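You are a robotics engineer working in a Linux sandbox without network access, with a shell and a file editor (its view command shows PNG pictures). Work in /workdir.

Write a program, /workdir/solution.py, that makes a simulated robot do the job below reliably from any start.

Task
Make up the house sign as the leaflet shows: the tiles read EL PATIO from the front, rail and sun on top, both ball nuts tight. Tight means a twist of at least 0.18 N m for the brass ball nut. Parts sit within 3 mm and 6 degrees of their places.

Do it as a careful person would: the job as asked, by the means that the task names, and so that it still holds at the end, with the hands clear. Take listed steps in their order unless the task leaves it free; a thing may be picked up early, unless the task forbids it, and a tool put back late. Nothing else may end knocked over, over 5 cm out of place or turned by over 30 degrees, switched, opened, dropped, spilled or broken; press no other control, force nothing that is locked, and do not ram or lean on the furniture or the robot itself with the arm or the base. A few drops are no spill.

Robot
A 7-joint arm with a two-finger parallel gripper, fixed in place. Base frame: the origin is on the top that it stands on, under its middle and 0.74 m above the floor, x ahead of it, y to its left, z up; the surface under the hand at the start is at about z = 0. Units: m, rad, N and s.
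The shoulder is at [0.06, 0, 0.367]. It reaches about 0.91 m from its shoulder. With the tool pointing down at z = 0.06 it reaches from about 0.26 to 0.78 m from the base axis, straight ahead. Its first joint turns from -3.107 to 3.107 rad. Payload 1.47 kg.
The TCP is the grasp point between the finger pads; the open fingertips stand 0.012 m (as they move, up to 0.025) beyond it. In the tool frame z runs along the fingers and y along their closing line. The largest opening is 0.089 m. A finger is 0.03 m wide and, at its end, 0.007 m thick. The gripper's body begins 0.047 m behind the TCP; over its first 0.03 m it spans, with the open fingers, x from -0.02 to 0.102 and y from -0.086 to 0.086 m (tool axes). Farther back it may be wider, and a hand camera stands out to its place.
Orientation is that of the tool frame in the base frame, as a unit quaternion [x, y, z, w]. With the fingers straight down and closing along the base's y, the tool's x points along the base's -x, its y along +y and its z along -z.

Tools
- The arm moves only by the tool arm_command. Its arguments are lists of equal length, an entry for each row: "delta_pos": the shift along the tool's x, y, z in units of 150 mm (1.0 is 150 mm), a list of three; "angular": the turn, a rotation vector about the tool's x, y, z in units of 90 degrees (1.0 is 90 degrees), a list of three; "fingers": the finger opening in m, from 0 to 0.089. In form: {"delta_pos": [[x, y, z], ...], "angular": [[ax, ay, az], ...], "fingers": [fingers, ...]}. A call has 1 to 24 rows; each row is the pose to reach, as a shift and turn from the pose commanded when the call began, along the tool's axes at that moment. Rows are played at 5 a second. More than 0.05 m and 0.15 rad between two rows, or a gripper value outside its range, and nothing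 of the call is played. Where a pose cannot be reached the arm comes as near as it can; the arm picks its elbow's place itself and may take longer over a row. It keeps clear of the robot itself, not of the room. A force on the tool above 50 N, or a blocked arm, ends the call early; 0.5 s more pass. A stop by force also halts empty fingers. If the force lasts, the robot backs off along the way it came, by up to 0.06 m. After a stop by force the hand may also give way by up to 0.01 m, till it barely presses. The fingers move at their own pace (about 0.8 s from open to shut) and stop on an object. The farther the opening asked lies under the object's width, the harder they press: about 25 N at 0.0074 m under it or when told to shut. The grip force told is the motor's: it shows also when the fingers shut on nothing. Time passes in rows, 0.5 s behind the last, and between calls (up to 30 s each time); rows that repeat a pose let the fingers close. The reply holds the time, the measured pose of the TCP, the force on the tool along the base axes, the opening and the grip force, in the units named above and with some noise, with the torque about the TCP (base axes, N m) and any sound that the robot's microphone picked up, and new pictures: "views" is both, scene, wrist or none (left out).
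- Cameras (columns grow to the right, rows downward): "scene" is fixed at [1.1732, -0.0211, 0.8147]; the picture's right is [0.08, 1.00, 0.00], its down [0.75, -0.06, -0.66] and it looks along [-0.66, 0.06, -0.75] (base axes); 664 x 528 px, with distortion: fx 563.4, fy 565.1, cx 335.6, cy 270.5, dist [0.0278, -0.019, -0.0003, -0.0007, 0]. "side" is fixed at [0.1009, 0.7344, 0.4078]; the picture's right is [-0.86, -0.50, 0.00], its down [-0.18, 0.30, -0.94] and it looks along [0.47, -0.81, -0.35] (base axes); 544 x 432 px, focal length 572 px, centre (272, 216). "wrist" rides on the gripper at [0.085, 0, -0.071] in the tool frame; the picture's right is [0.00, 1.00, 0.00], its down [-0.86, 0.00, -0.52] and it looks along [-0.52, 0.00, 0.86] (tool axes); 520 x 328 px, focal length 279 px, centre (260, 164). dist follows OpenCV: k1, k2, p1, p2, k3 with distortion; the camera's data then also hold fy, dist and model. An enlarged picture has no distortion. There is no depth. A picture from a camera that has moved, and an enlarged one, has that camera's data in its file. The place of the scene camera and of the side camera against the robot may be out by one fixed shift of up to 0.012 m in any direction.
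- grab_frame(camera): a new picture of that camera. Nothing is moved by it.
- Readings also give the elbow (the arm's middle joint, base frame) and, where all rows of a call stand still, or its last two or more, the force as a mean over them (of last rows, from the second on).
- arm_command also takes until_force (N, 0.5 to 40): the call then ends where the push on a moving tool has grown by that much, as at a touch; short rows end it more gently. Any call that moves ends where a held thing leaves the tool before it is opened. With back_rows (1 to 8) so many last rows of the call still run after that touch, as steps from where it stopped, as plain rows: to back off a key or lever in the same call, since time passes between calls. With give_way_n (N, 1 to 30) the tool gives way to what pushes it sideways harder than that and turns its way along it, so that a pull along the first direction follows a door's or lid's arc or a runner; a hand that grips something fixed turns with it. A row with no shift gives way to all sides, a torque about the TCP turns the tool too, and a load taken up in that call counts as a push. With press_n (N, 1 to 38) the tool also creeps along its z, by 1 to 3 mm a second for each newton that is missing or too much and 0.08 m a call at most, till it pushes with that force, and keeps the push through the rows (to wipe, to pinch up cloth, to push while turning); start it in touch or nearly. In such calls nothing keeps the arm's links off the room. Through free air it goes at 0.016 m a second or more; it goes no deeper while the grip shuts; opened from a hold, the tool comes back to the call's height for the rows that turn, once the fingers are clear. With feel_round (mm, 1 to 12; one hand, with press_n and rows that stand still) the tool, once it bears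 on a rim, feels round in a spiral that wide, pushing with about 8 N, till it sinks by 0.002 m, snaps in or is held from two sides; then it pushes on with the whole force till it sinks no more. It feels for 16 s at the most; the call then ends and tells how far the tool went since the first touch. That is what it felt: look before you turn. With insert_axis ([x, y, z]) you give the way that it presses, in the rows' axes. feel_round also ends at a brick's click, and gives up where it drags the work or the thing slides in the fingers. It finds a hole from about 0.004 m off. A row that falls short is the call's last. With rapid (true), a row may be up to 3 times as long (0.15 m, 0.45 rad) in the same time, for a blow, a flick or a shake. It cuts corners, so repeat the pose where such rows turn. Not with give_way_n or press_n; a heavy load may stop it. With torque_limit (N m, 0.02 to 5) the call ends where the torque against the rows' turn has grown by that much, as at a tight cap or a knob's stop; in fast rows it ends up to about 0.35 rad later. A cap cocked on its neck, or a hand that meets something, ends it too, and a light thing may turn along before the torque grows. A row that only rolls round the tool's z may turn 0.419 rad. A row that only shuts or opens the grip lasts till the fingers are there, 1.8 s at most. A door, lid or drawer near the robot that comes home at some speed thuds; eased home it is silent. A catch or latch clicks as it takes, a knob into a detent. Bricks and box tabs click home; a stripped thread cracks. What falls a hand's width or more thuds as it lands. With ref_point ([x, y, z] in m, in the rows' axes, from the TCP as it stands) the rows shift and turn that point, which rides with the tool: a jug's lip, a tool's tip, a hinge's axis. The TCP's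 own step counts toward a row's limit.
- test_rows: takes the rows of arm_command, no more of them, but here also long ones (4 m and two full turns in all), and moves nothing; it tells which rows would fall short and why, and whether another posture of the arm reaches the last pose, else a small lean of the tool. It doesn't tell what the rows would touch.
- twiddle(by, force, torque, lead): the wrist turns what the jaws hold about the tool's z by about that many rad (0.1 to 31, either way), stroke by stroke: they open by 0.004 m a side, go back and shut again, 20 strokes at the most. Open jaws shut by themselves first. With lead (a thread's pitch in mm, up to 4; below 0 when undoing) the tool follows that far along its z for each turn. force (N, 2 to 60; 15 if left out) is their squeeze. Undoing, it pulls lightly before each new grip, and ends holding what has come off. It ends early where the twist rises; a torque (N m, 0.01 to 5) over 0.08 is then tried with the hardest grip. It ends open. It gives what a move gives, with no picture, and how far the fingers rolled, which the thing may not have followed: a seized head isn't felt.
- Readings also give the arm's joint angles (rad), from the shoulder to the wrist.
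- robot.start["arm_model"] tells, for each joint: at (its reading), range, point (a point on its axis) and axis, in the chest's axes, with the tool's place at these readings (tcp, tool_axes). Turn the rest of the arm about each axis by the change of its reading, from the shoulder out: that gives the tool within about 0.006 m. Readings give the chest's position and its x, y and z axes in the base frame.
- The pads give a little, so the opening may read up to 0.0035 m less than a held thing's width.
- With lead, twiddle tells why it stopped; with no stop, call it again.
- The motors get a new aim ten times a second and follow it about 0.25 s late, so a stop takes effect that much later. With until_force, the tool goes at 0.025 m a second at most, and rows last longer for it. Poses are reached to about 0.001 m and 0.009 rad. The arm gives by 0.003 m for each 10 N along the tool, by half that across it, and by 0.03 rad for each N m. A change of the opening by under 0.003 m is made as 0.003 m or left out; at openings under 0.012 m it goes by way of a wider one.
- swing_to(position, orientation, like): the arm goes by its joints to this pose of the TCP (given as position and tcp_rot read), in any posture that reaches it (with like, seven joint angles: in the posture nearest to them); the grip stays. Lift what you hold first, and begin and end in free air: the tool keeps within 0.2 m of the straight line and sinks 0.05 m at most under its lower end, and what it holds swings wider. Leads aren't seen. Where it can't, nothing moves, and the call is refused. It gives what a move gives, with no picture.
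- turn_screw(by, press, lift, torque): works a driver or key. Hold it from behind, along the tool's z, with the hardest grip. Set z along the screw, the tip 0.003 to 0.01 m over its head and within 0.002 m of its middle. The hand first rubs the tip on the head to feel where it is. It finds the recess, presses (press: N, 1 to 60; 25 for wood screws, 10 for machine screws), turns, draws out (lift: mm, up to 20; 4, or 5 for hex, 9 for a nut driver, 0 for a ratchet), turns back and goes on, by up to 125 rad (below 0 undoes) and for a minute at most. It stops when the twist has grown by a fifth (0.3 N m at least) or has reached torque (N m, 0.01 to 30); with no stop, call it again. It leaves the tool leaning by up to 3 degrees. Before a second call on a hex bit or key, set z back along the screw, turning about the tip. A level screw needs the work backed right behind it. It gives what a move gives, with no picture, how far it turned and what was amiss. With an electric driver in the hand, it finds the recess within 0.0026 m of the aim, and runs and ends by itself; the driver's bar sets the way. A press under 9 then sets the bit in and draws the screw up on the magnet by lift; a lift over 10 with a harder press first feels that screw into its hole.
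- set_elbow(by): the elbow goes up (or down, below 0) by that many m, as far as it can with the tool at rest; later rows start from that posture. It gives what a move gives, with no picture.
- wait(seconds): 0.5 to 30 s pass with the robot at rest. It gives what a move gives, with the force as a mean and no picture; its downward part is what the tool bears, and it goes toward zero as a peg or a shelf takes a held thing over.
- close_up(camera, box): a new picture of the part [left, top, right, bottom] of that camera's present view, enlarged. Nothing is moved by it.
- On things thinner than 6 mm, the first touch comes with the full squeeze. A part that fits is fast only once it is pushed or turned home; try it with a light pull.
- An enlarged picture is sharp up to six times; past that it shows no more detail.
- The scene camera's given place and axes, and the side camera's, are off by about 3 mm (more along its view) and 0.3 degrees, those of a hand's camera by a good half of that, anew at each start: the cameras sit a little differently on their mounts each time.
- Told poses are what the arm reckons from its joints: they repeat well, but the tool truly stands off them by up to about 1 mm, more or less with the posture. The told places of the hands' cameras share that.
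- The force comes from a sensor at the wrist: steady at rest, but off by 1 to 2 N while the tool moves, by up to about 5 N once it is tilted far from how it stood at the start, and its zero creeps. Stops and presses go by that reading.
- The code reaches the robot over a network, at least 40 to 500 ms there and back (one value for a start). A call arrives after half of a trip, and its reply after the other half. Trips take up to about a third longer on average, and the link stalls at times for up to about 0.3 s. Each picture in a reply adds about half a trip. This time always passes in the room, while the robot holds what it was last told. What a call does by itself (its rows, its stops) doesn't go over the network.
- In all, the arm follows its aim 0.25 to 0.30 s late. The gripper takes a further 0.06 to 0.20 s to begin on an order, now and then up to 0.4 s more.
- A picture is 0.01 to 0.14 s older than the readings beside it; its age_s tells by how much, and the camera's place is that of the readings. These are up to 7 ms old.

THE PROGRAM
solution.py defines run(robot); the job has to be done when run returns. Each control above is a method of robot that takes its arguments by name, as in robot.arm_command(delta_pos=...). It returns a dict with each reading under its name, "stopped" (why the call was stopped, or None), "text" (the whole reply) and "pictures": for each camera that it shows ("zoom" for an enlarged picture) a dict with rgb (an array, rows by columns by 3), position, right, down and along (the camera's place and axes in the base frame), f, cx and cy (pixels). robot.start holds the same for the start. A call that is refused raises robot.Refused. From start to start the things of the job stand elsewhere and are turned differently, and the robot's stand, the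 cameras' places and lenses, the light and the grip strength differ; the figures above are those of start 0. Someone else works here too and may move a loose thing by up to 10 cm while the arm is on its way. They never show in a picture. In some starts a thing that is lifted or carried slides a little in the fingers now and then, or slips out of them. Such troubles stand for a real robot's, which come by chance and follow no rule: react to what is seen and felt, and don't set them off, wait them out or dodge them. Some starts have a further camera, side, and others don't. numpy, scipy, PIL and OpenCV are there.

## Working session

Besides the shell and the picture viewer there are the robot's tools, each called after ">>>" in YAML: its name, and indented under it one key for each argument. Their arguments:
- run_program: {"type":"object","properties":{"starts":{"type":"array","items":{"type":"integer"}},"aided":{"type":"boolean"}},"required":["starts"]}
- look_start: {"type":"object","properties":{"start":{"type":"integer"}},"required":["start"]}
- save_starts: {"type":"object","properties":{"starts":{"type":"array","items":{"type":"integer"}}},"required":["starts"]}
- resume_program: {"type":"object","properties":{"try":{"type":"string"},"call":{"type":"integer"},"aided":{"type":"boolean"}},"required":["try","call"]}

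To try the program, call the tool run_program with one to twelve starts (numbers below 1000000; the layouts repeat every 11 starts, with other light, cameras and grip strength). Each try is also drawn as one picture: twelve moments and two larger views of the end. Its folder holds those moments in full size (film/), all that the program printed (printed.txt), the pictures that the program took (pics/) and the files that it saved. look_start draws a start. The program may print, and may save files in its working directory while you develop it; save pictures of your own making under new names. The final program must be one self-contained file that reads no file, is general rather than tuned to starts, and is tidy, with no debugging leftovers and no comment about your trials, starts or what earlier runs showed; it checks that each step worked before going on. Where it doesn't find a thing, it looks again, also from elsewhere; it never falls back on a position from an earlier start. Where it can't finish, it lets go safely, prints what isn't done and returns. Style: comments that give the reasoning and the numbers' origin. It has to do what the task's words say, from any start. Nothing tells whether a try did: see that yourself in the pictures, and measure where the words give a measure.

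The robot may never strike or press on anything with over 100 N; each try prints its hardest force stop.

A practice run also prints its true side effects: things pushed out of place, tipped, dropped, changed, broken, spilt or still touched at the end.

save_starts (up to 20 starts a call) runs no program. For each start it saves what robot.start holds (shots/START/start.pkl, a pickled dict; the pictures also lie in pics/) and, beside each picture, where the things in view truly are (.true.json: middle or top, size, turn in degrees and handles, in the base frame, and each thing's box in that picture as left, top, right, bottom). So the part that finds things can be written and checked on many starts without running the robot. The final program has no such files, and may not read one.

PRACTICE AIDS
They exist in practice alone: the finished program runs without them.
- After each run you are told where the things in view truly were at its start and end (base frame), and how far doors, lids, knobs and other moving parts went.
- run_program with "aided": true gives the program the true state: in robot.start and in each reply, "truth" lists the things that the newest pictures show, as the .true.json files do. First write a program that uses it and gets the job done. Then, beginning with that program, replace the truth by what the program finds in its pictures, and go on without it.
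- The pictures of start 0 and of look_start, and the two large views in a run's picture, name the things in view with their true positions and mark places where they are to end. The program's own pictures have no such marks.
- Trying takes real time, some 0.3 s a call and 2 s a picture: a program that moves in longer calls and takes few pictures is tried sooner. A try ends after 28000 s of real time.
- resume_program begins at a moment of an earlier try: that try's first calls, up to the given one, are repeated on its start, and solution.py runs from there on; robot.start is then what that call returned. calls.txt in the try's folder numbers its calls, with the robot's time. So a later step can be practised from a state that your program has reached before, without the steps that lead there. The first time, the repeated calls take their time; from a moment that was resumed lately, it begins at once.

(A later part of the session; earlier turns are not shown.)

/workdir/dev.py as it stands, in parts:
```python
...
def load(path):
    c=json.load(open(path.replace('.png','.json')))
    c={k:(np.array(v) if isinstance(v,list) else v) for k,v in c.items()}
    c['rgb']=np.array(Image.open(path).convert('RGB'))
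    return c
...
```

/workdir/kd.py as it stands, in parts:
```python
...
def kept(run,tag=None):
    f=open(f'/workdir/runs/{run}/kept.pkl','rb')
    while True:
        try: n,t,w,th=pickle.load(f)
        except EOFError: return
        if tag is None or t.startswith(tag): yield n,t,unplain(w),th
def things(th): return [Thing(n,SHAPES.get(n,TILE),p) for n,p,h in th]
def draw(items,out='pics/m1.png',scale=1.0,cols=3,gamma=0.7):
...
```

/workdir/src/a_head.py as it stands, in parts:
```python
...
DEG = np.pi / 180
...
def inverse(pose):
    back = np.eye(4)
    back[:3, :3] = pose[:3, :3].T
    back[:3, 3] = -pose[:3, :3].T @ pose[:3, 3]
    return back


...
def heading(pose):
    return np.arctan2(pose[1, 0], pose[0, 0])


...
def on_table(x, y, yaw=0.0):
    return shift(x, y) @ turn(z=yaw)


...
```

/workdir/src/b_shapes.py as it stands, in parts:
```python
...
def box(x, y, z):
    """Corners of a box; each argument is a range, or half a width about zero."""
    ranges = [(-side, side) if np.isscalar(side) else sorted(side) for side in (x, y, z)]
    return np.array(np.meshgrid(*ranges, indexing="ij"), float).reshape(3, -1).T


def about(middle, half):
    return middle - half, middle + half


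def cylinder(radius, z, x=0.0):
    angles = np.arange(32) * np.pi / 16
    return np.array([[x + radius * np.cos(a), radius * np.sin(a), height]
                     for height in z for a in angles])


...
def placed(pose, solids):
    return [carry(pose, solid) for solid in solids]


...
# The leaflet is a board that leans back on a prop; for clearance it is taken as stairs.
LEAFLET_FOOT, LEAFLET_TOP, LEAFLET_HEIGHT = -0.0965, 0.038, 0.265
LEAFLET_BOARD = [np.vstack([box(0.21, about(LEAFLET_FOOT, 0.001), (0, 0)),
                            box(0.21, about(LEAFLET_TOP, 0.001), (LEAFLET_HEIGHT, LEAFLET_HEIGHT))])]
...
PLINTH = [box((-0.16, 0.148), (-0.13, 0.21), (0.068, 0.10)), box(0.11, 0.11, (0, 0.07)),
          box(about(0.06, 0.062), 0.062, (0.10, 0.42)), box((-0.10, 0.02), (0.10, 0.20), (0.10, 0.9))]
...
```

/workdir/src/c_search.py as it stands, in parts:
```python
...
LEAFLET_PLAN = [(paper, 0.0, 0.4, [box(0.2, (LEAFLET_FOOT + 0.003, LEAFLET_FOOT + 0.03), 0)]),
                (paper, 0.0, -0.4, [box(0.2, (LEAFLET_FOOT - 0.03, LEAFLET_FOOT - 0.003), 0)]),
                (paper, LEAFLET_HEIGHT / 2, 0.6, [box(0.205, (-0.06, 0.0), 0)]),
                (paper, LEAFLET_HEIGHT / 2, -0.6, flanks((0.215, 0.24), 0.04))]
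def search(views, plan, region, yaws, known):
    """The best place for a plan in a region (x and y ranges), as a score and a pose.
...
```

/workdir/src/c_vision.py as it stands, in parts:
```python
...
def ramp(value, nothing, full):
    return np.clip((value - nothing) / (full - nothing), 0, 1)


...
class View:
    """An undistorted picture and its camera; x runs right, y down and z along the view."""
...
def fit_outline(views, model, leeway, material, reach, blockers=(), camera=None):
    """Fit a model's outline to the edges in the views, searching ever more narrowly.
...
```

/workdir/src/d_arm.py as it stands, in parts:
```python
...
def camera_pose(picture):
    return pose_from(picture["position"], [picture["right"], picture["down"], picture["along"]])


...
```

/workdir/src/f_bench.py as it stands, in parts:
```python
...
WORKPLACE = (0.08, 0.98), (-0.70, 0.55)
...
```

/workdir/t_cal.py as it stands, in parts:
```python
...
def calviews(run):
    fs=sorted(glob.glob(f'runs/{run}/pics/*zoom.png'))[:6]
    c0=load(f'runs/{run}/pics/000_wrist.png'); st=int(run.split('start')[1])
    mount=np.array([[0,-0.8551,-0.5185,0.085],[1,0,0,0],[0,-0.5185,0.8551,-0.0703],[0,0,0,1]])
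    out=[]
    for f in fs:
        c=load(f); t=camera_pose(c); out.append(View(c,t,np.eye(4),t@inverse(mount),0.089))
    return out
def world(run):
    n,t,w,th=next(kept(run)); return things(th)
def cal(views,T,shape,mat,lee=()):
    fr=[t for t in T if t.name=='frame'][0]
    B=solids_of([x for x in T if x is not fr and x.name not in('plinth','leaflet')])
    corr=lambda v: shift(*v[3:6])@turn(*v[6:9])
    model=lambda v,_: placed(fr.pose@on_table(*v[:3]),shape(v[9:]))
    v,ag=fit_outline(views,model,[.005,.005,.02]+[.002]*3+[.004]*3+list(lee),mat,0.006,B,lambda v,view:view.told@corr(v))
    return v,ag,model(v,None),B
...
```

View /workdir/start0/pics/000_scene.png

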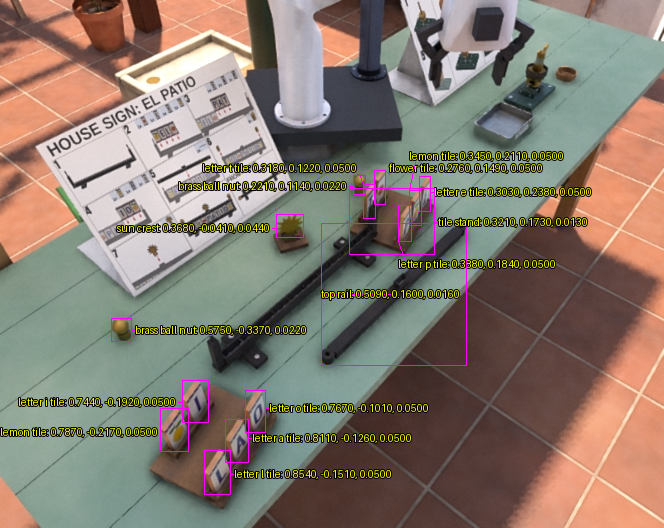

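```bash
cd /workdir && cat dev.py cstat.py t_hand.py t_cal.py | head -150; python3 -c "
import cv2,numpy as np
ims=[cv2.resize(cv2.imread(f'shots/{k}/pics/000_scene.png'),(498,396),interpolation=cv2.INTER_AREA) for k in range(11)]
ims.append(np.zeros_like(ims[0]))
cv2.imwrite('pics/m1.png',np.vstack([np.hstack(ims[k:k+4]) for k in (0,4,8)]))"
```

```text
import json, pickle, numpy as np, cv2
from PIL import Image
from scipy.spatial.transform import Rotation as Rot
np.set_printoptions(precision=4, suppress=True, linewidth=170)
def load(path):
    c=json.load(open(path.replace('.png','.json')))
    c={k:(np.array(v) if isinstance(v,list) else v) for k,v in c.items()}
    c['rgb']=np.array(Image.open(path).convert('RGB'))
    return c
def ray(c,u,v):
    x=(u-c['cx'])/c['f']; y=(v-c['cy'])/c.get('fy',c['f'])
    if 'dist' in c:
        x,y=cv2.undistortPoints(np.array([[[x,y]]],float),np.eye(3),np.array(c['dist'],float))[0,0]
    d=c['along']+x*c['right']+y*c['down']; return d/np.linalg.norm(d)
def onz(c,u,v,z):
    d=ray(c,u,v); return c['position']+d*(z-c['position'][2])/d[2]
def tri(obs):
    A=np.zeros((3,3));b=np.zeros(3)
    for c,u,v in obs:
        d=ray(c,u,v);M=np.eye(3)-np.outer(d,d);A+=M;b+=M@c['position']
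    return np.linalg.solve(A,b)
def show(paths,out,scale=1.5,gamma=0.5,cols=2,grid=50,draw=None):
    ims=[]
    for k,p in enumerate(paths):
        im=np.array(Image.open(p).convert('RGB')) if isinstance(p,str) else p
        im=(255*(im/255.)**gamma).astype(np.uint8)
        im=cv2.resize(im,None,fx=scale,fy=scale,interpolation=cv2.INTER_CUBIC)
        if grid:
            for x in range(0,int(im.shape[1]/scale),grid):
                cv2.line(im,(int(x*scale),0),(int(x*scale),8),(255,0,0),1); cv2.putText(im,str(x),(int(x*scale)+2,18),0,0.4,(255,0,0),1)
            for y in range(grid,int(im.shape[0]/scale),grid):
                cv2.line(im,(0,int(y*scale)),(8,int(y*scale)),(255,0,0),1); cv2.putText(im,str(y),(10,int(y*scale)+4),0,0.4,(255,0,0),1)
        if draw: draw(k,im)
        ims.append(im)
    h=max(i.shape[0] for i in ims);w=max(i.shape[1] for i in ims);rows=(len(ims)+cols-1)//cols
    M=np.zeros((h*rows,w*cols,3),np.uint8)
    for k,i in enumerate(ims): M[k//cols*h:k//cols*h+i.shape[0],k%cols*w:k%cols*w+i.shape[1]]=i
    Image.fromarray(M).save(out)
def overlay(V,views,solids_fn,out,scale=1.2,cols=3,gamma=0.6,blockers=()):
    def draw(k,im):
        v=views[k]; S=solids_fn(v)
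        a,b,t,n=V['outline'](v,S,blockers); X=np.vstack(S); px=v.project(X[a]*(1-t)+X[b]*t)[0]
        for p in (px+0.5)*scale-0.5: cv2.circle(im,(int(p[0]*8),int(p[1]*8)),6,(255,0,255),-1,cv2.LINE_AA,3)
    show([v.rgb for v in views],out,scale,gamma,cols,0,draw)
def src(*names):
    V={}
    for n in names: exec(compile(open(f'/workdir/src/{n}.py').read(),n,'exec'),V)
    return V
from dev import *
import glob
V=src('a_head','b_shapes0','c_vision'); globals().update(V)
def truth(st):
    seen={}
    for c in ('scene','wrist','side'):
        for t in json.load(open(f'shots/{st%11}/pics/000_{c}.true.json'))['things']: seen[(t['name'],tuple(t['centre']))]=t
    return list(seen.values())
if __name__=='__main__':
  for st in range(6):
    S={}; tabs=[]
    for f in sorted(glob.glob(f'runs/007_start{st}/pics/*wrist.png'))[1:]:
        v=View(load(f)); rgb=v.rgb.astype(np.float32)+1
        g=(rgb[...,1]>rgb[...,0]*1.1)&(rgb[...,1]>rgb[...,2]*0.95)&(rgb[...,1]>50)
        tab=np.median(rgb[g],0); tabs.append(tab.tolist()); rel=cv2.GaussianBlur(rgb,(0,0),0.8)/tab
        def add(n,P):
            px=v.project(P)[0]; ok=v.shows(px)&((px[:,1]<200)|(abs(px[:,0]-260)<90))
            if ok.any(): S.setdefault(n,[]).append(sample(rel,px[ok][None])[0])
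        for t in truth(st):
            T=on_table(*t['centre'][:2],t['yaw']*DEG); n=t['name']
            if n=='top rail': add('rail',carry(T,[[x,0,0.02] for x in np.linspace(-.19,.19,20)]))
            if 'nut' in n: add('nut',carry(T,[[x,y,0.029] for x in (-.007,0,.007) for y in (-.007,0,.007)]))
            if 'sun' in n: add('sun',carry(T,[[x,0,z] for x in (-.007,0,.007) for z in (.04,.05)]))
            if n[-4:]=='tile': add('clay',carry(T,[[x,0,0.087] for x in (-.007,0,.007)]))
            if n=='letter a tile': add('wood',carry(T,[[x,0.04,0.012] for x in (-.05,0,.05)]))
            if n=='top rail': add('table',carry(T,[[x,y,0.0] for x in np.linspace(-.1,.1,5) for y in (-.03,.03)]))
    print(st,np.array(tabs).astype(int).tolist())
    for n,a in sorted(S.items()):
        a=np.vstack(a); F=np.c_[a[:,1],np.log(a[:,0]/a[:,1]),np.log(a[:,2]/a[:,1])]
        print('  ',n.ljust(6),'G',np.percentile(F[:,0],[10,50,90]).round(2),'r',np.percentile(F[:,1],[10,50,90]).round(2),'b',np.percentile(F[:,2],[10,50,90]).round(2))
from kd import *
def fit_in_hand(v,pl,shape,mat,reach,lee=(0.004,0.004,0.1)):
    piv=shift(z=0.012)
    mv=lambda x: piv@shift(x[0],0,x[1])@turn(y=x[2])@inverse(piv)@pl
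    x,ag=fit_outline([v],lambda x,_:placed(v.tool@mv(x),shape),lee,mat,reach)
    return x,ag,mv(x)
if __name__=='__main__':
  from t_cal import *
  cor={'008_start0':shift(.0,.0003,0)@turn(0.0003,-0.0015,0.0023),'009_start0':shift(.0,.0003,0)@turn(0.0003,-0.0015,0.0023),'009_start9':shift(.0003,-.0006,-.0014)@turn(.0003,.0008,.0011)}
  it=[]
  for n,t,(v,pl),th in kept('008_start0','held'):
    v.hidden=[]; v.pose=v.told@cor['008_start0']
    s=np.sign(pl[0,0]); face=[box((s*.0175,s*.0175),.004,(0,.075))]
    P=carry(v.tool@pl,[[s*.0175,0,z] for z in (0.005,.02,.04,.06,.07)]); c=sample(v.colour,v.project(P)[0][None])[0]
    x,ag,p=fit_in_hand(v,pl,face,clay,0.004)
    print(n,c[[0,2,4]].round(2).tolist(),(x*1000).round(1),round(ag,2),((inverse(pl)@p)[:3,3]*1000).round(1))
    it.append((v,placed(v.tool@p,face),[]))
  def yel(r,g,b): return ramp(b/g,0.92,0.68)
  for run in ('009_start0','009_start9'):
    for n,t,(v,pl),th in list(kept(run,'held'))[2:4]:
        v.pose=v.told@cor[run]
        for mat in (brass,yel,sombre):
            x,ag,p=fit_in_hand(v,pl,NUT,mat,0.004); print(run,n,mat.__name__,(x*1000).round(1),round(ag,2))
        it.append((v,placed(v.tool@p,NUT),[]))
  ims=[(255*np.dstack([i[0].map(clay)]*3)).astype(np.uint8)[60:,160:360] for i in it[:6]]+[(255*np.dstack([i[0].map(m)]*3)).astype(np.uint8)[60:,160:360] for m in (yel,sombre) for i in it[-3:]]
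  show(ims,'pics/m1.png',1.2,1,6,0)
from kd import *
import glob,sys
def calviews(run):
    fs=sorted(glob.glob(f'runs/{run}/pics/*zoom.png'))[:6]
    c0=load(f'runs/{run}/pics/000_wrist.png'); st=int(run.split('start')[1])
    mount=np.array([[0,-0.8551,-0.5185,0.085],[1,0,0,0],[0,-0.5185,0.8551,-0.0703],[0,0,0,1]])
    out=[]
    for f in fs:
        c=load(f); t=camera_pose(c); out.append(View(c,t,np.eye(4),t@inverse(mount),0.089))
    return out
def world(run):
    n,t,w,th=next(kept(run)); return things(th)
def cal(views,T,shape,mat,lee=()):
    fr=[t for t in T if t.name=='frame'][0]
    B=solids_of([x for x in T if x is not fr and x.name not in('plinth','leaflet')])
    corr=lambda v: shift(*v[3:6])@turn(*v[6:9])
    model=lambda v,_: placed(fr.pose@on_table(*v[:3]),shape(v[9:]))
    v,ag=fit_outline(views,model,[.005,.005,.02]+[.002]*3+[.004]*3+list(lee),mat,0.006,B,lambda v,view:view.told@corr(v))
    return v,ag,model(v,None),B
if __name__=='__main__':
  for run in ('008_start0','009_start0','009_start9'):
    vs=calviews(run); T=world(run)
    for name,mat in (('sombre',sombre),('iron',iron),('dark',lambda r,g,b:ramp(g,0.75,0.35))):
        v,ag,S,B=cal(vs,T,lambda g:FRAME,mat); print(run,name,round(ag,2),(v*1000).round(2))
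  v,ag,S,B=cal(vs,T,lambda g:FRAME,sombre)
  draw([(x,S,B) for x in vs[:4]],scale=1.6,cols=2,gamma=0.8)
```

View /workdir/pics/m1.png

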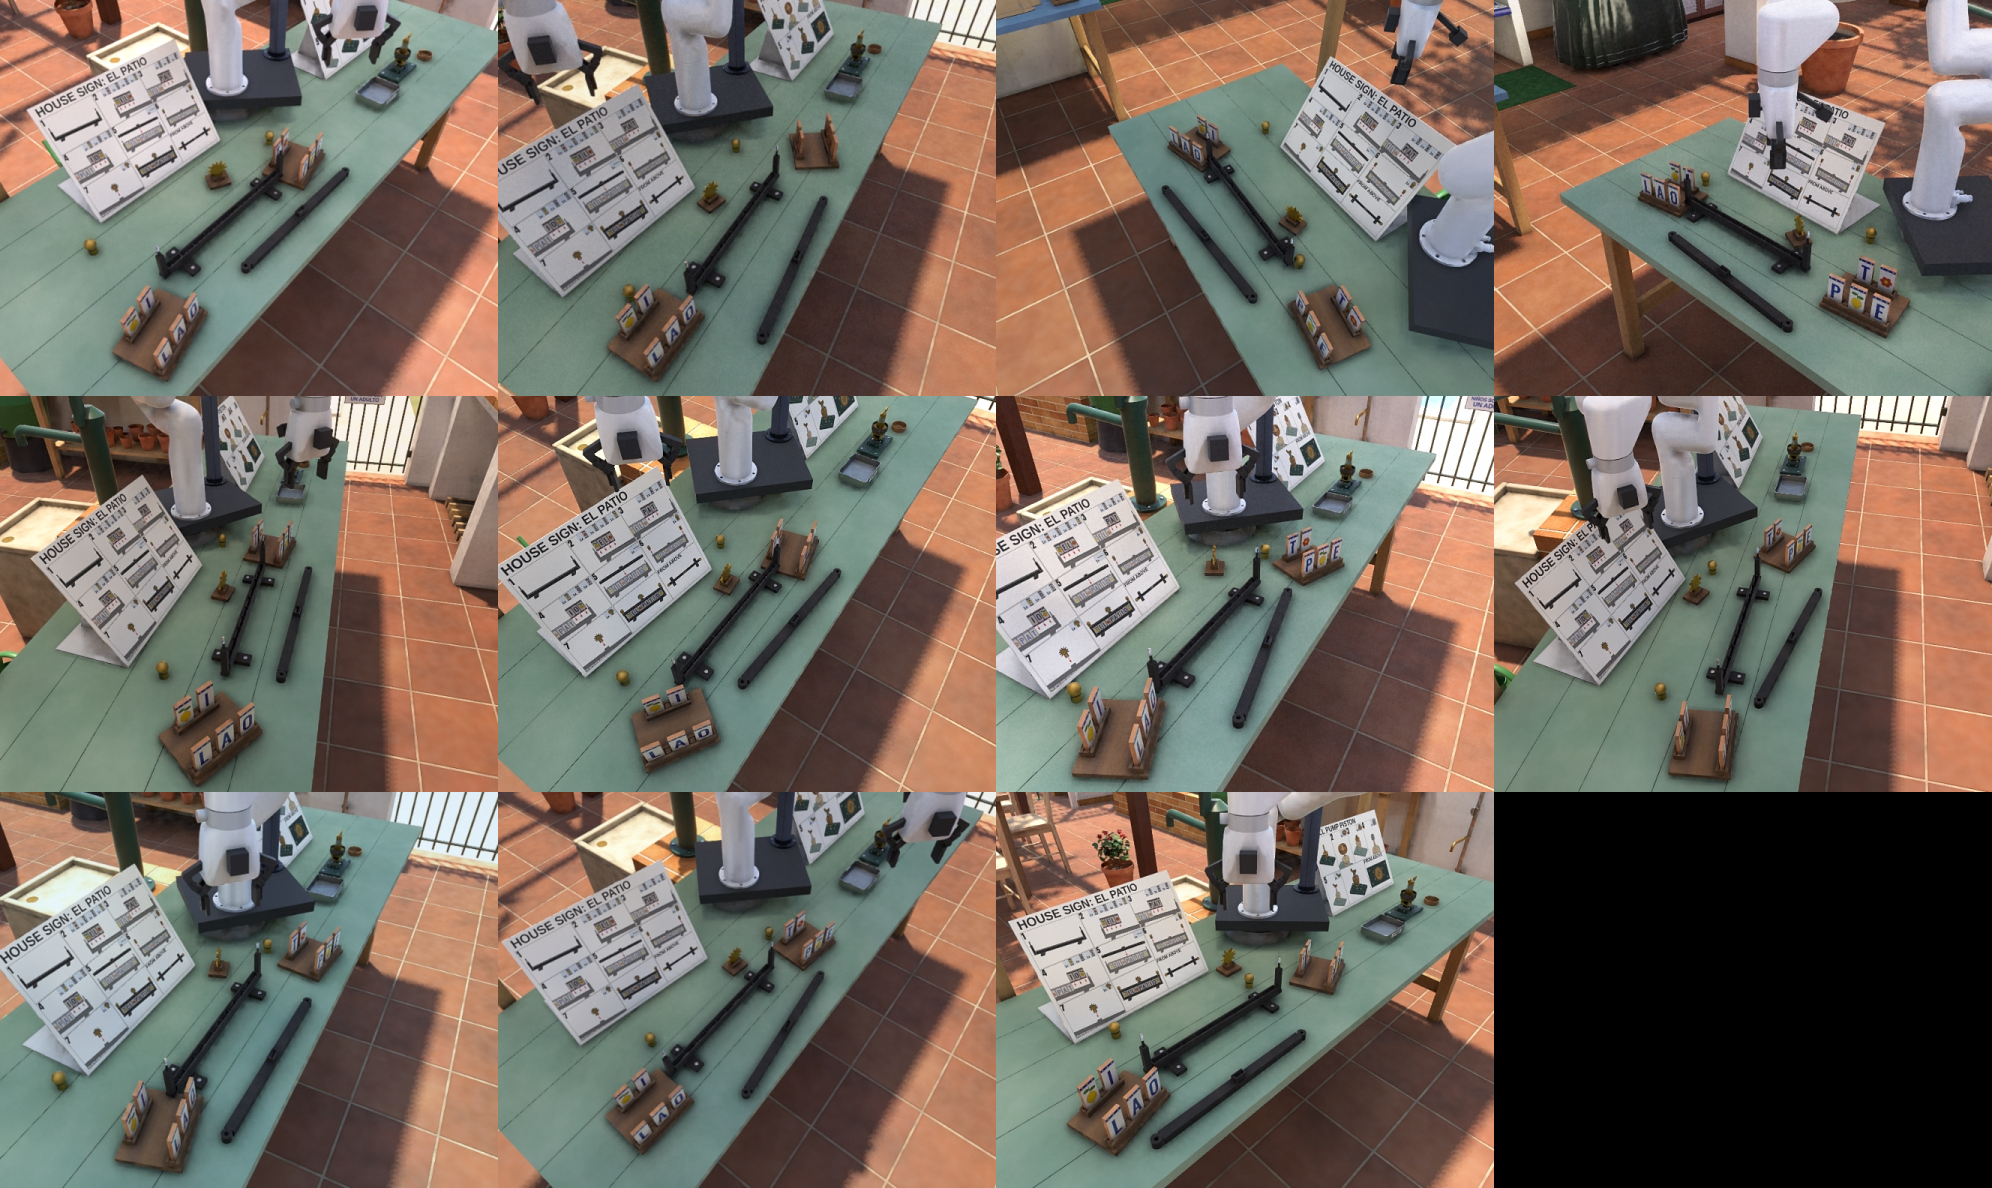

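```bash
cd /workdir && nproc && free -g | head -2 && cat t_search.py && python3 - <<'E'
import json
for st in range(11):
    seen={}
    for c in ('scene','wrist','side'):
        try:
            for t in json.load(open(f'shots/{st}/pics/000_{c}.true.json'))['things']: seen[(t['name'],tuple(t['centre']))]=t
        except FileNotFoundError: pass
    if st==0: print([t['name'] for t in seen.values()]); print([t for t in seen.values() if 'leaf' in t['name'] or 'rail' in t['name']])
E
grep -h "found leaflet\|refine leaflet" runs/009*/log.txt; ls runs/009_start9/pics | head -30
```

```text
2
               total        used        free      shared  buff/cache   available
Mem:               3           0           3           0           0           3
from dev import *
import glob,time,sys
V=src('a_head','b_shapes','c_vision','c_search'); globals().update(V)
from cstat import truth
globals().update(V)
def wv(f,opening=0.089):
    c=load(f); v=View(c); return View(c,np.eye(4),v.told@inverse(CAMERA_ON_TOOL),opening)
def rep(n,sc,p,ag,st,key):
    T=min([t for t in truth(st) if key in t['name']] or [dict(centre=[0,0,0],yaw=0)],key=lambda t:np.hypot(*(np.array(t['centre'][:2])-p[:2,3])))
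    return f"{n} s{sc:.2f} a{ag:.2f} d{((p[:2,3]-T['centre'][:2])*1000).round(0)} {heading(p)/DEG:.0f}/{T['yaw']}"
if __name__=='__main__':
 for st in range(6):
    t0=time.time()
    views=[wv(f) for f in sorted(glob.glob(f'runs/007_start{st}/pics/*wrist.png'))[1:]]
    REG=((0.1,0.95),(-0.65,0.55)); half=np.arange(0,180,2.5)*DEG; full=np.arange(0,360,5)*DEG
    known=list(PLINTH[:1]); out=[]
    (sc,p),=search(views,LEAFLET_PLAN,REG,full,known); p,ag=fit_on_table(views,LEAFLET_BOARD,p,paper,0.025,known); out.append(rep('leaf',sc,p,ag,st,'leaflet')); known+=placed(p,LEAFLET_BOARD)
    (sc,p),=search(views,FRAME_PLAN,REG,half,known); p,ag=fit_on_table(views,FRAME,p,sombre,0.012,known); out.append(f'frame s{sc:.2f} a{ag:.2f} {p[:2,3]} {heading(p)/DEG:.1f}'); known+=placed(p,FRAME)
    (sc,p),=search(views,RAIL_PLAN,REG,half,known); p,ag=fit_on_table(views,RAIL,p,sombre,0.012,known); out.append(rep('rail',sc,p,ag,st,'rail')); known+=placed(p,RAIL)
    for sc,p in search(views,TILE_STAND_PLAN,REG,full,known,3):
        tl=[carry(p@s,TILE[0]) for s in SLOTS]
        p,ag=fit_on_table(views,TILE_STAND,p,sombre,0.012,known+tl); out.append(rep('stand',sc,p@SLOTS[1],ag,st,'tile')); 
        if sc>0.6: known+=placed(p,TILE_STAND)+[carry(p@s,TILE[0]) for s in SLOTS]
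    for sc,p in search(views,SUN_PLAN,REG,full[:36],known,2):
        p,ag=fit_on_table(views,SUN_STAND,p,sombre,0.008,known+placed(p@SUN_SLOT,SUN),0.3); out.append(rep('sun',sc,p,ag,st,'sun'))
        if sc>0.5: known+=placed(p,SUN_STAND)+placed(p@SUN_SLOT,SUN)
    for sc,p in search(views,NUT_PLAN,REG,[0],known,3):
        p,ag=fit_on_table(views,NUT,p,brass,0.008,known); out.append(rep('nut',sc,p,ag,st,'nut'))
    print(st,round(time.time()-t0),' | '.join(out))
 vs=[views[0],wv('runs/004_start0/pics/022_wrist.png',0.0196),wv('runs/004_start0/pics/027_wrist.png',0.0)]
 H=[v.hidden for v in vs]
 for v,h in zip(vs,H): v.h=h; v.hidden=[]
 overlay(V,vs,lambda v:v.h,'pics/m1.png',1.0)
['lemon tile', 'letter e tile', 'letter l tile', 'flower tile', 'letter p tile', 'letter a tile', 'letter t tile', 'letter i tile', 'letter o tile', 'lemon tile', 'top rail', 'sun crest', 'brass ball nut', 'brass ball nut', 'tile stand']
[{'name': 'top rail', 'centre': [0.509, 0.16, 0.016], 'size': [0.43, 0.022, 0.032], 'yaw': 134.0, 'tilt': 0, 'foot_top_z': [0.0, 0.032], 'box': [199, 241, 268, 410]}]
found leaflet 0.8276 [ 0.302 -0.271] 135.0
refine leaflet 0.4692 [ 0.3044 -0.2777  0.    ] 133.9485
found leaflet 0.8031 [ 0.353 -0.346] 126.0
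refine leaflet 0.7173 [ 0.3509 -0.3503  0.    ] 126.3133
000_scene.json
000_scene.png
000_side.json
000_side.png
000_wrist.json
000_wrist.png
005_wrist.json
005_wrist.png
008_wrist.json
008_wrist.png
012_wrist.json
012_wrist.png
015_wrist.json
015_wrist.png
019_wrist.json
019_wrist.png
022_wrist.json
022_wrist.png
027_zoom.json
027_zoom.png
032_zoom.json
032_zoom.png
037_zoom.json
037_zoom.png
042_zoom.json
042_zoom.png
047_zoom.json
047_zoom.png
052_zoom.json
052_zoom.png
```

```bash
cd /workdir && cat > t_leaf.py <<'E'
from kd import *
import glob
mount=np.array([[0,-0.8551,-0.5185,0.085],[1,0,0,0],[0,-0.5185,0.8551,-0.0703],[0,0,0,1]])
def mk(f,o=0.089):
    c=load(f); t=camera_pose(c); return View(c,t,np.eye(4),t@inverse(mount),o)
def survey(run): return [mk(f) for f in sorted(glob.glob(f'runs/{run}/pics/*wrist.png'))[1:7]]
if __name__=='__main__':
  it=[]
  for run in ('009_start0','009_start9'):
    vs=survey(run); T=things(next(kept(run))[3]); lf=[t for t in T if t.name=='leaflet'][0]
    it+=[(v,placed(lf.pose,LEAFLET_BOARD),[]) for v in (vs[1],vs[2],vs[3])]
  draw(it,scale=1.1,gamma=1)
E
python3 t_leaf.py; grep -il leaflet shots/*/pics/*.true.json | head; grep -h -i "leaflet" shots/0/pics/*.true.json | head -3 | cut -c1-300
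```

```text
shots/1/pics/000_scene.true.json
shots/1/pics/000_side.true.json
shots/1/pics/000_wrist.true.json
shots/2/pics/000_scene.true.json
shots/2/pics/000_side.true.json
shots/2/pics/000_wrist.true.json
shots/5/pics/000_scene.true.json
shots/5/pics/000_side.true.json
shots/5/pics/000_wrist.true.json
shots/6/pics/000_scene.true.json
```

View /workdir/pics/m1.png

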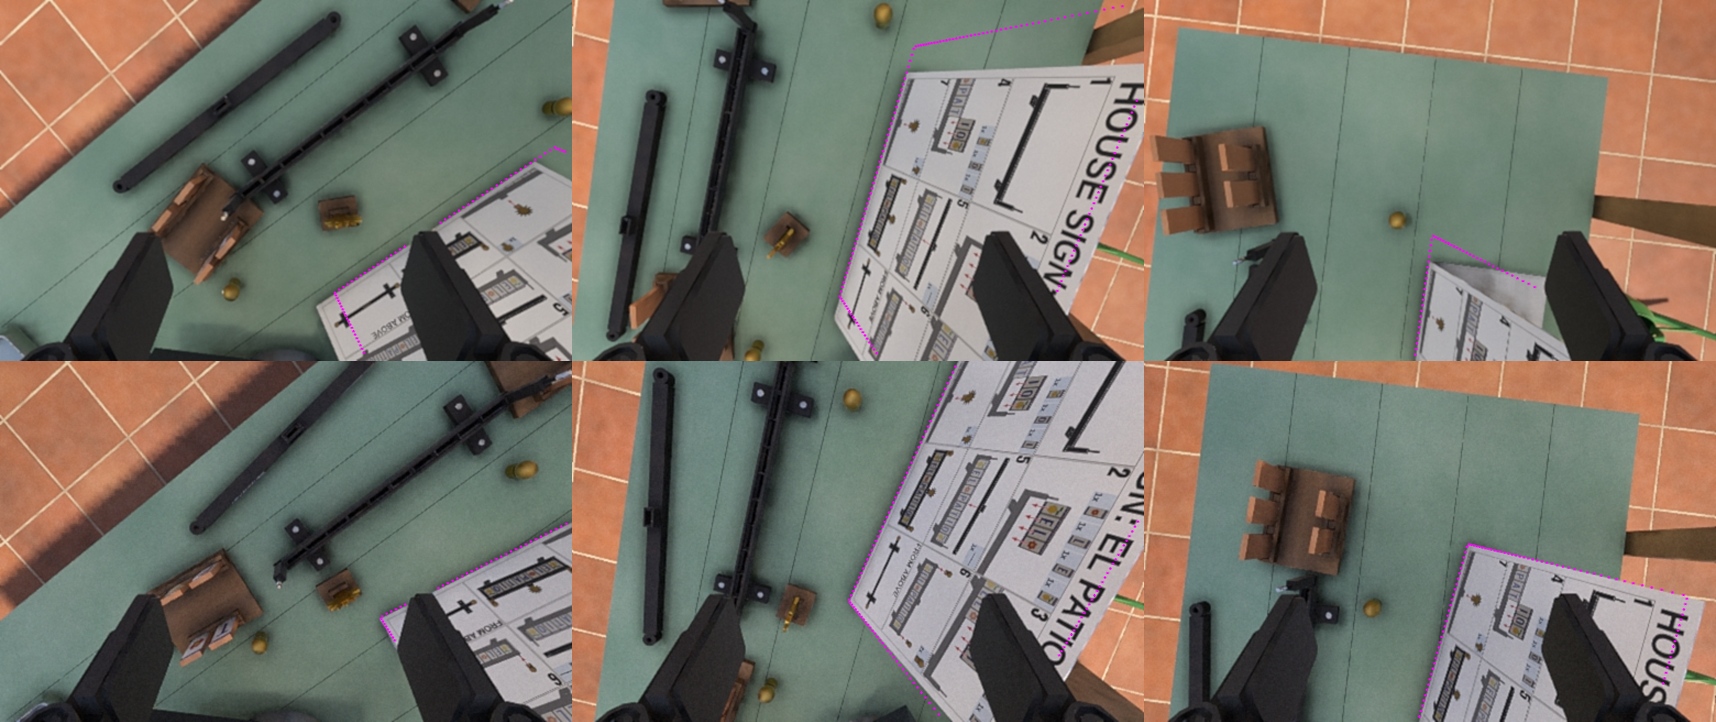

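```bash
cd /workdir && python3 - <<'E'
import json
for st in range(11):
  for t in json.load(open(f'shots/{st}/pics/000_scene.true.json'))['things']:
    if 'leaf' in t['name']: print(st,t)
E
cat > t_leaf2.py <<'E'
from t_leaf import *
it=[]
for run in ['009_start0','009_start9']+[f'007_start{k}' for k in range(6)]:
    vs=survey(run)
    sc,p=search(vs,LEAFLET_PLAN,WORKPLACE,np.arange(0,360,3)*DEG,PLINTH[:1])
    def board(v): return [np.vstack([box(.21+v[3],about(LEAFLET_FOOT,.001),(0,0)),box(.21+v[3],about(LEAFLET_TOP+v[4],.001),(LEAFLET_HEIGHT+v[5],)*2)])]
    v,ag=fit_outline(vs,lambda v,_:placed(p@on_table(*v[:3]),board(v)),[.05,.05,.1,.005,.03,.03],paper,0.06,PLINTH[:1])
    q=p@on_table(*v[:3]); print(run,round(sc,2),round(ag,2),v*1000,q[:2,3],heading(q)/DEG)
    if run[:3]=='009': it+=[(x,placed(q,board(v)),[]) for x in vs[1:4]]
draw(it,scale=.8,gamma=1)
E
python3 t_leaf2.py
```

```text
1 {'name': 'house sign leaflet', 'centre': [0.352, -0.287, 0.133], 'size': [0.42, 0.193, 0.265], 'yaw': 126.0, 'tilt': 0, 'foot_top_z': [0.0, 0.265], 'box': [-11, 110, 262, 397]}
2 {'name': 'house sign leaflet', 'centre': [0.285, -0.247, 0.133], 'size': [0.42, 0.193, 0.265], 'yaw': 137.0, 'tilt': 0, 'foot_top_z': [0.0, 0.265], 'box': [378, 74, 614, 323]}
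5 {'name': 'house sign leaflet', 'centre': [0.395, -0.343, 0.133], 'size': [0.42, 0.193, 0.265], 'yaw': 129.0, 'tilt': 0, 'foot_top_z': [0.0, 0.265], 'box': [-10, 92, 285, 375]}
6 {'name': 'house sign leaflet', 'centre': [0.368, -0.391, 0.133], 'size': [0.42, 0.193, 0.265], 'yaw': 135.0, 'tilt': 0, 'foot_top_z': [0.0, 0.265], 'box': [-10, 110, 245, 405]}
7 {'name': 'house sign leaflet', 'centre': [0.254, -0.306, 0.133], 'size': [0.42, 0.193, 0.265], 'yaw': 124.0, 'tilt': 0, 'foot_top_z': [0.0, 0.265], 'box': [27, 150, 255, 388]}
8 {'name': 'house sign leaflet', 'centre': [0.264, -0.377, 0.133], 'size': [0.42, 0.193, 0.265], 'yaw': 133.0, 'tilt': 0, 'foot_top_z': [0.0, 0.265], 'box': [-10, 95, 261, 380]}
009_start0 0.83 0.84 [ 33.0556   1.9917 -18.4136   1.9594  18.7362  -3.7506] [ 0.2772 -0.249 ] 133.94498000515043
009_start9 0.8 0.96 [-0.3876  4.1526  7.3436  2.368  21.1022 -7.2033] [ 0.3499 -0.3488] 126.42075533576067
007_start0 0.83 0.85 [ 32.8978   1.9473 -17.3263   2.0022  19.8912  -5.1046] [ 0.2774 -0.2491] 134.00727369421045
007_start1 0.75 0.88 [ 8.1772  1.1798  2.1216  1.8401 16.8685 -0.505 ] [ 0.3532 -0.2891] 126.12155745886587
007_start2 0.79 0.68 [37.4998  0.9515 33.1346  1.7139 15.1224 -0.9684] [ 0.2838 -0.2452] 136.89847101520425
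007_start3 0.75 0.66 [20.142  -1.6179  5.5166  2.3089 16.3453  3.8799] [ 0.3437 -0.2369] 132.3160753786117
007_start4 0.87 0.89 [26.3615  0.7341 15.86    3.6631 19.659  -3.3629] [ 0.2788 -0.272 ] 129.9087136236607
007_start5 0.75 0.78 [ 4.3986  3.5691 55.3057  2.7871 20.5812 -7.1991] [ 0.3955 -0.3385] 129.1687804342762
```

View /workdir/pics/m1.png

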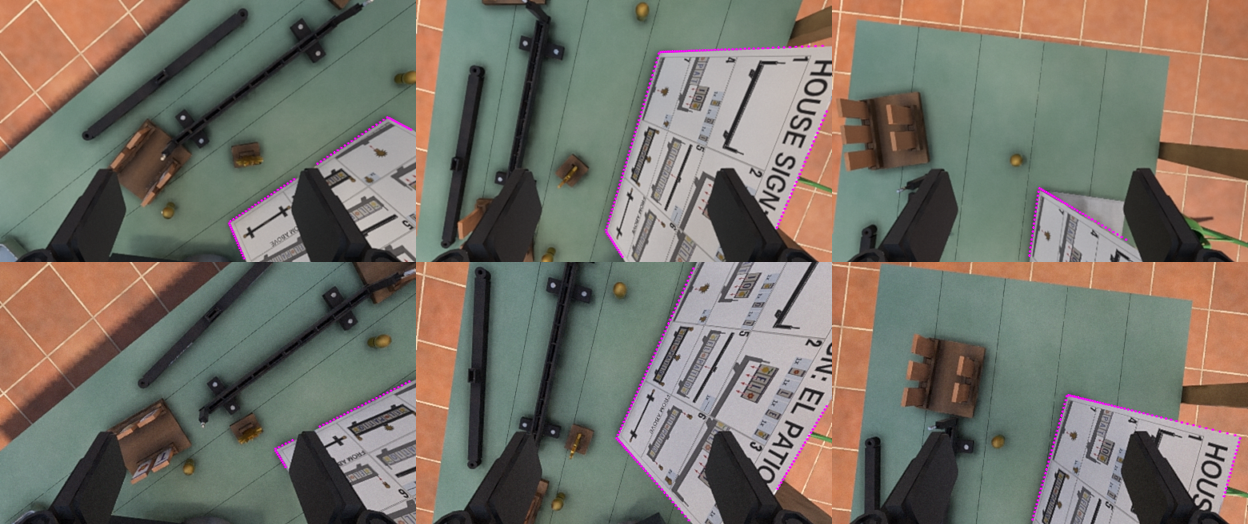

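```bash
cd /workdir && sed -i 's/LEAFLET_FOOT, LEAFLET_TOP, LEAFLET_HEIGHT = -0.0965, 0.038, 0.265/LEAFLET_FOOT, LEAFLET_TOP, LEAFLET_HEIGHT = -0.0965, 0.057, 0.265/' src/b_shapes.py && cat > t_screw2.py <<'E'
from t_cal import *
def steel(r,g,b): return ramp(np.minimum(r,b),0.5,1.3)
def steel2(r,g,b): return ramp(np.minimum(r,b),0.6,1.1)
SCREWS=lambda g:[cylinder(0.004+g[0],(0.0125,0.013),0)+[x,y,0] for x in (-.15,.15) for y in (-.032,.032)]
for run in ('008_start0','009_start0','009_start9'):
    vs=calviews(run); T=world(run)
    fr=[t for t in T if t.name=='frame'][0]
    for mat in (steel,steel2):
        v,ag,S,B=cal(vs,T,SCREWS,mat,[0.001]); print(run,round(ag,2),(v*1000).round(2))
E
python3 t_screw2.py; python3 t_screw.py
```

```text
008_start0 1.0 [ 0.13 -0.03  0.05 -0.13  0.12  0.37 -0.03 -1.29  2.39 -0.02]
008_start0 1.0 [ 0.12 -0.03  0.05 -0.13  0.11  0.28 -0.02 -1.27  2.33  0.05]
009_start0 1.0 [ 0.16 -0.06 -0.17 -0.43 -0.01  0.25 -0.37 -0.26  2.77 -0.03]
009_start0 1.0 [ 0.16 -0.05 -0.18 -0.43 -0.    0.2  -0.33 -0.24  2.79  0.04]
009_start9 1.0 [ 0.11 -0.08 -0.16  0.18 -0.7  -1.21  0.46  1.21  1.45 -0.05]
009_start9 1.0 [ 0.1  -0.08 -0.15  0.17 -0.73 -1.23  0.41  1.26  1.47  0.02]
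008_start0 12 0.008436912671312618
[ 0.13 -0.04  0.06 -0.21  0.27  0.14  0.01 -1.06  2.27 -0.   -0.   -0.  ] 0.045760679469180145
[ 0.13 -0.04  0.07 -0.24  0.22  0.21  0.06 -0.92  2.3  -0.06 -0.03 -0.12] 0.043331006834486006
009_start9 12 0.008228396149992032
[ 0.11 -0.08 -0.16  0.32 -0.61 -1.46  0.29  0.78  1.1   0.   -0.   -0.  ] 0.08148479750240682
[ 0.11 -0.09 -0.16  0.31 -0.5  -0.24  0.34  0.79  1.09  0.1  -0.17  0.27] 0.08551445196127747
all0 64 0.00847478199076072
[ 0.07 -0.   -0.22  0.26  0.49 -0.24  0.8  -2.6   2.22 -0.    0.    0.  ] 0.11387513379548977
[ 0.07 -0.01 -0.19  0.17  0.7  -0.62  1.18 -2.25  2.42 -0.1   0.08  0.15] 0.10420012434386795
```

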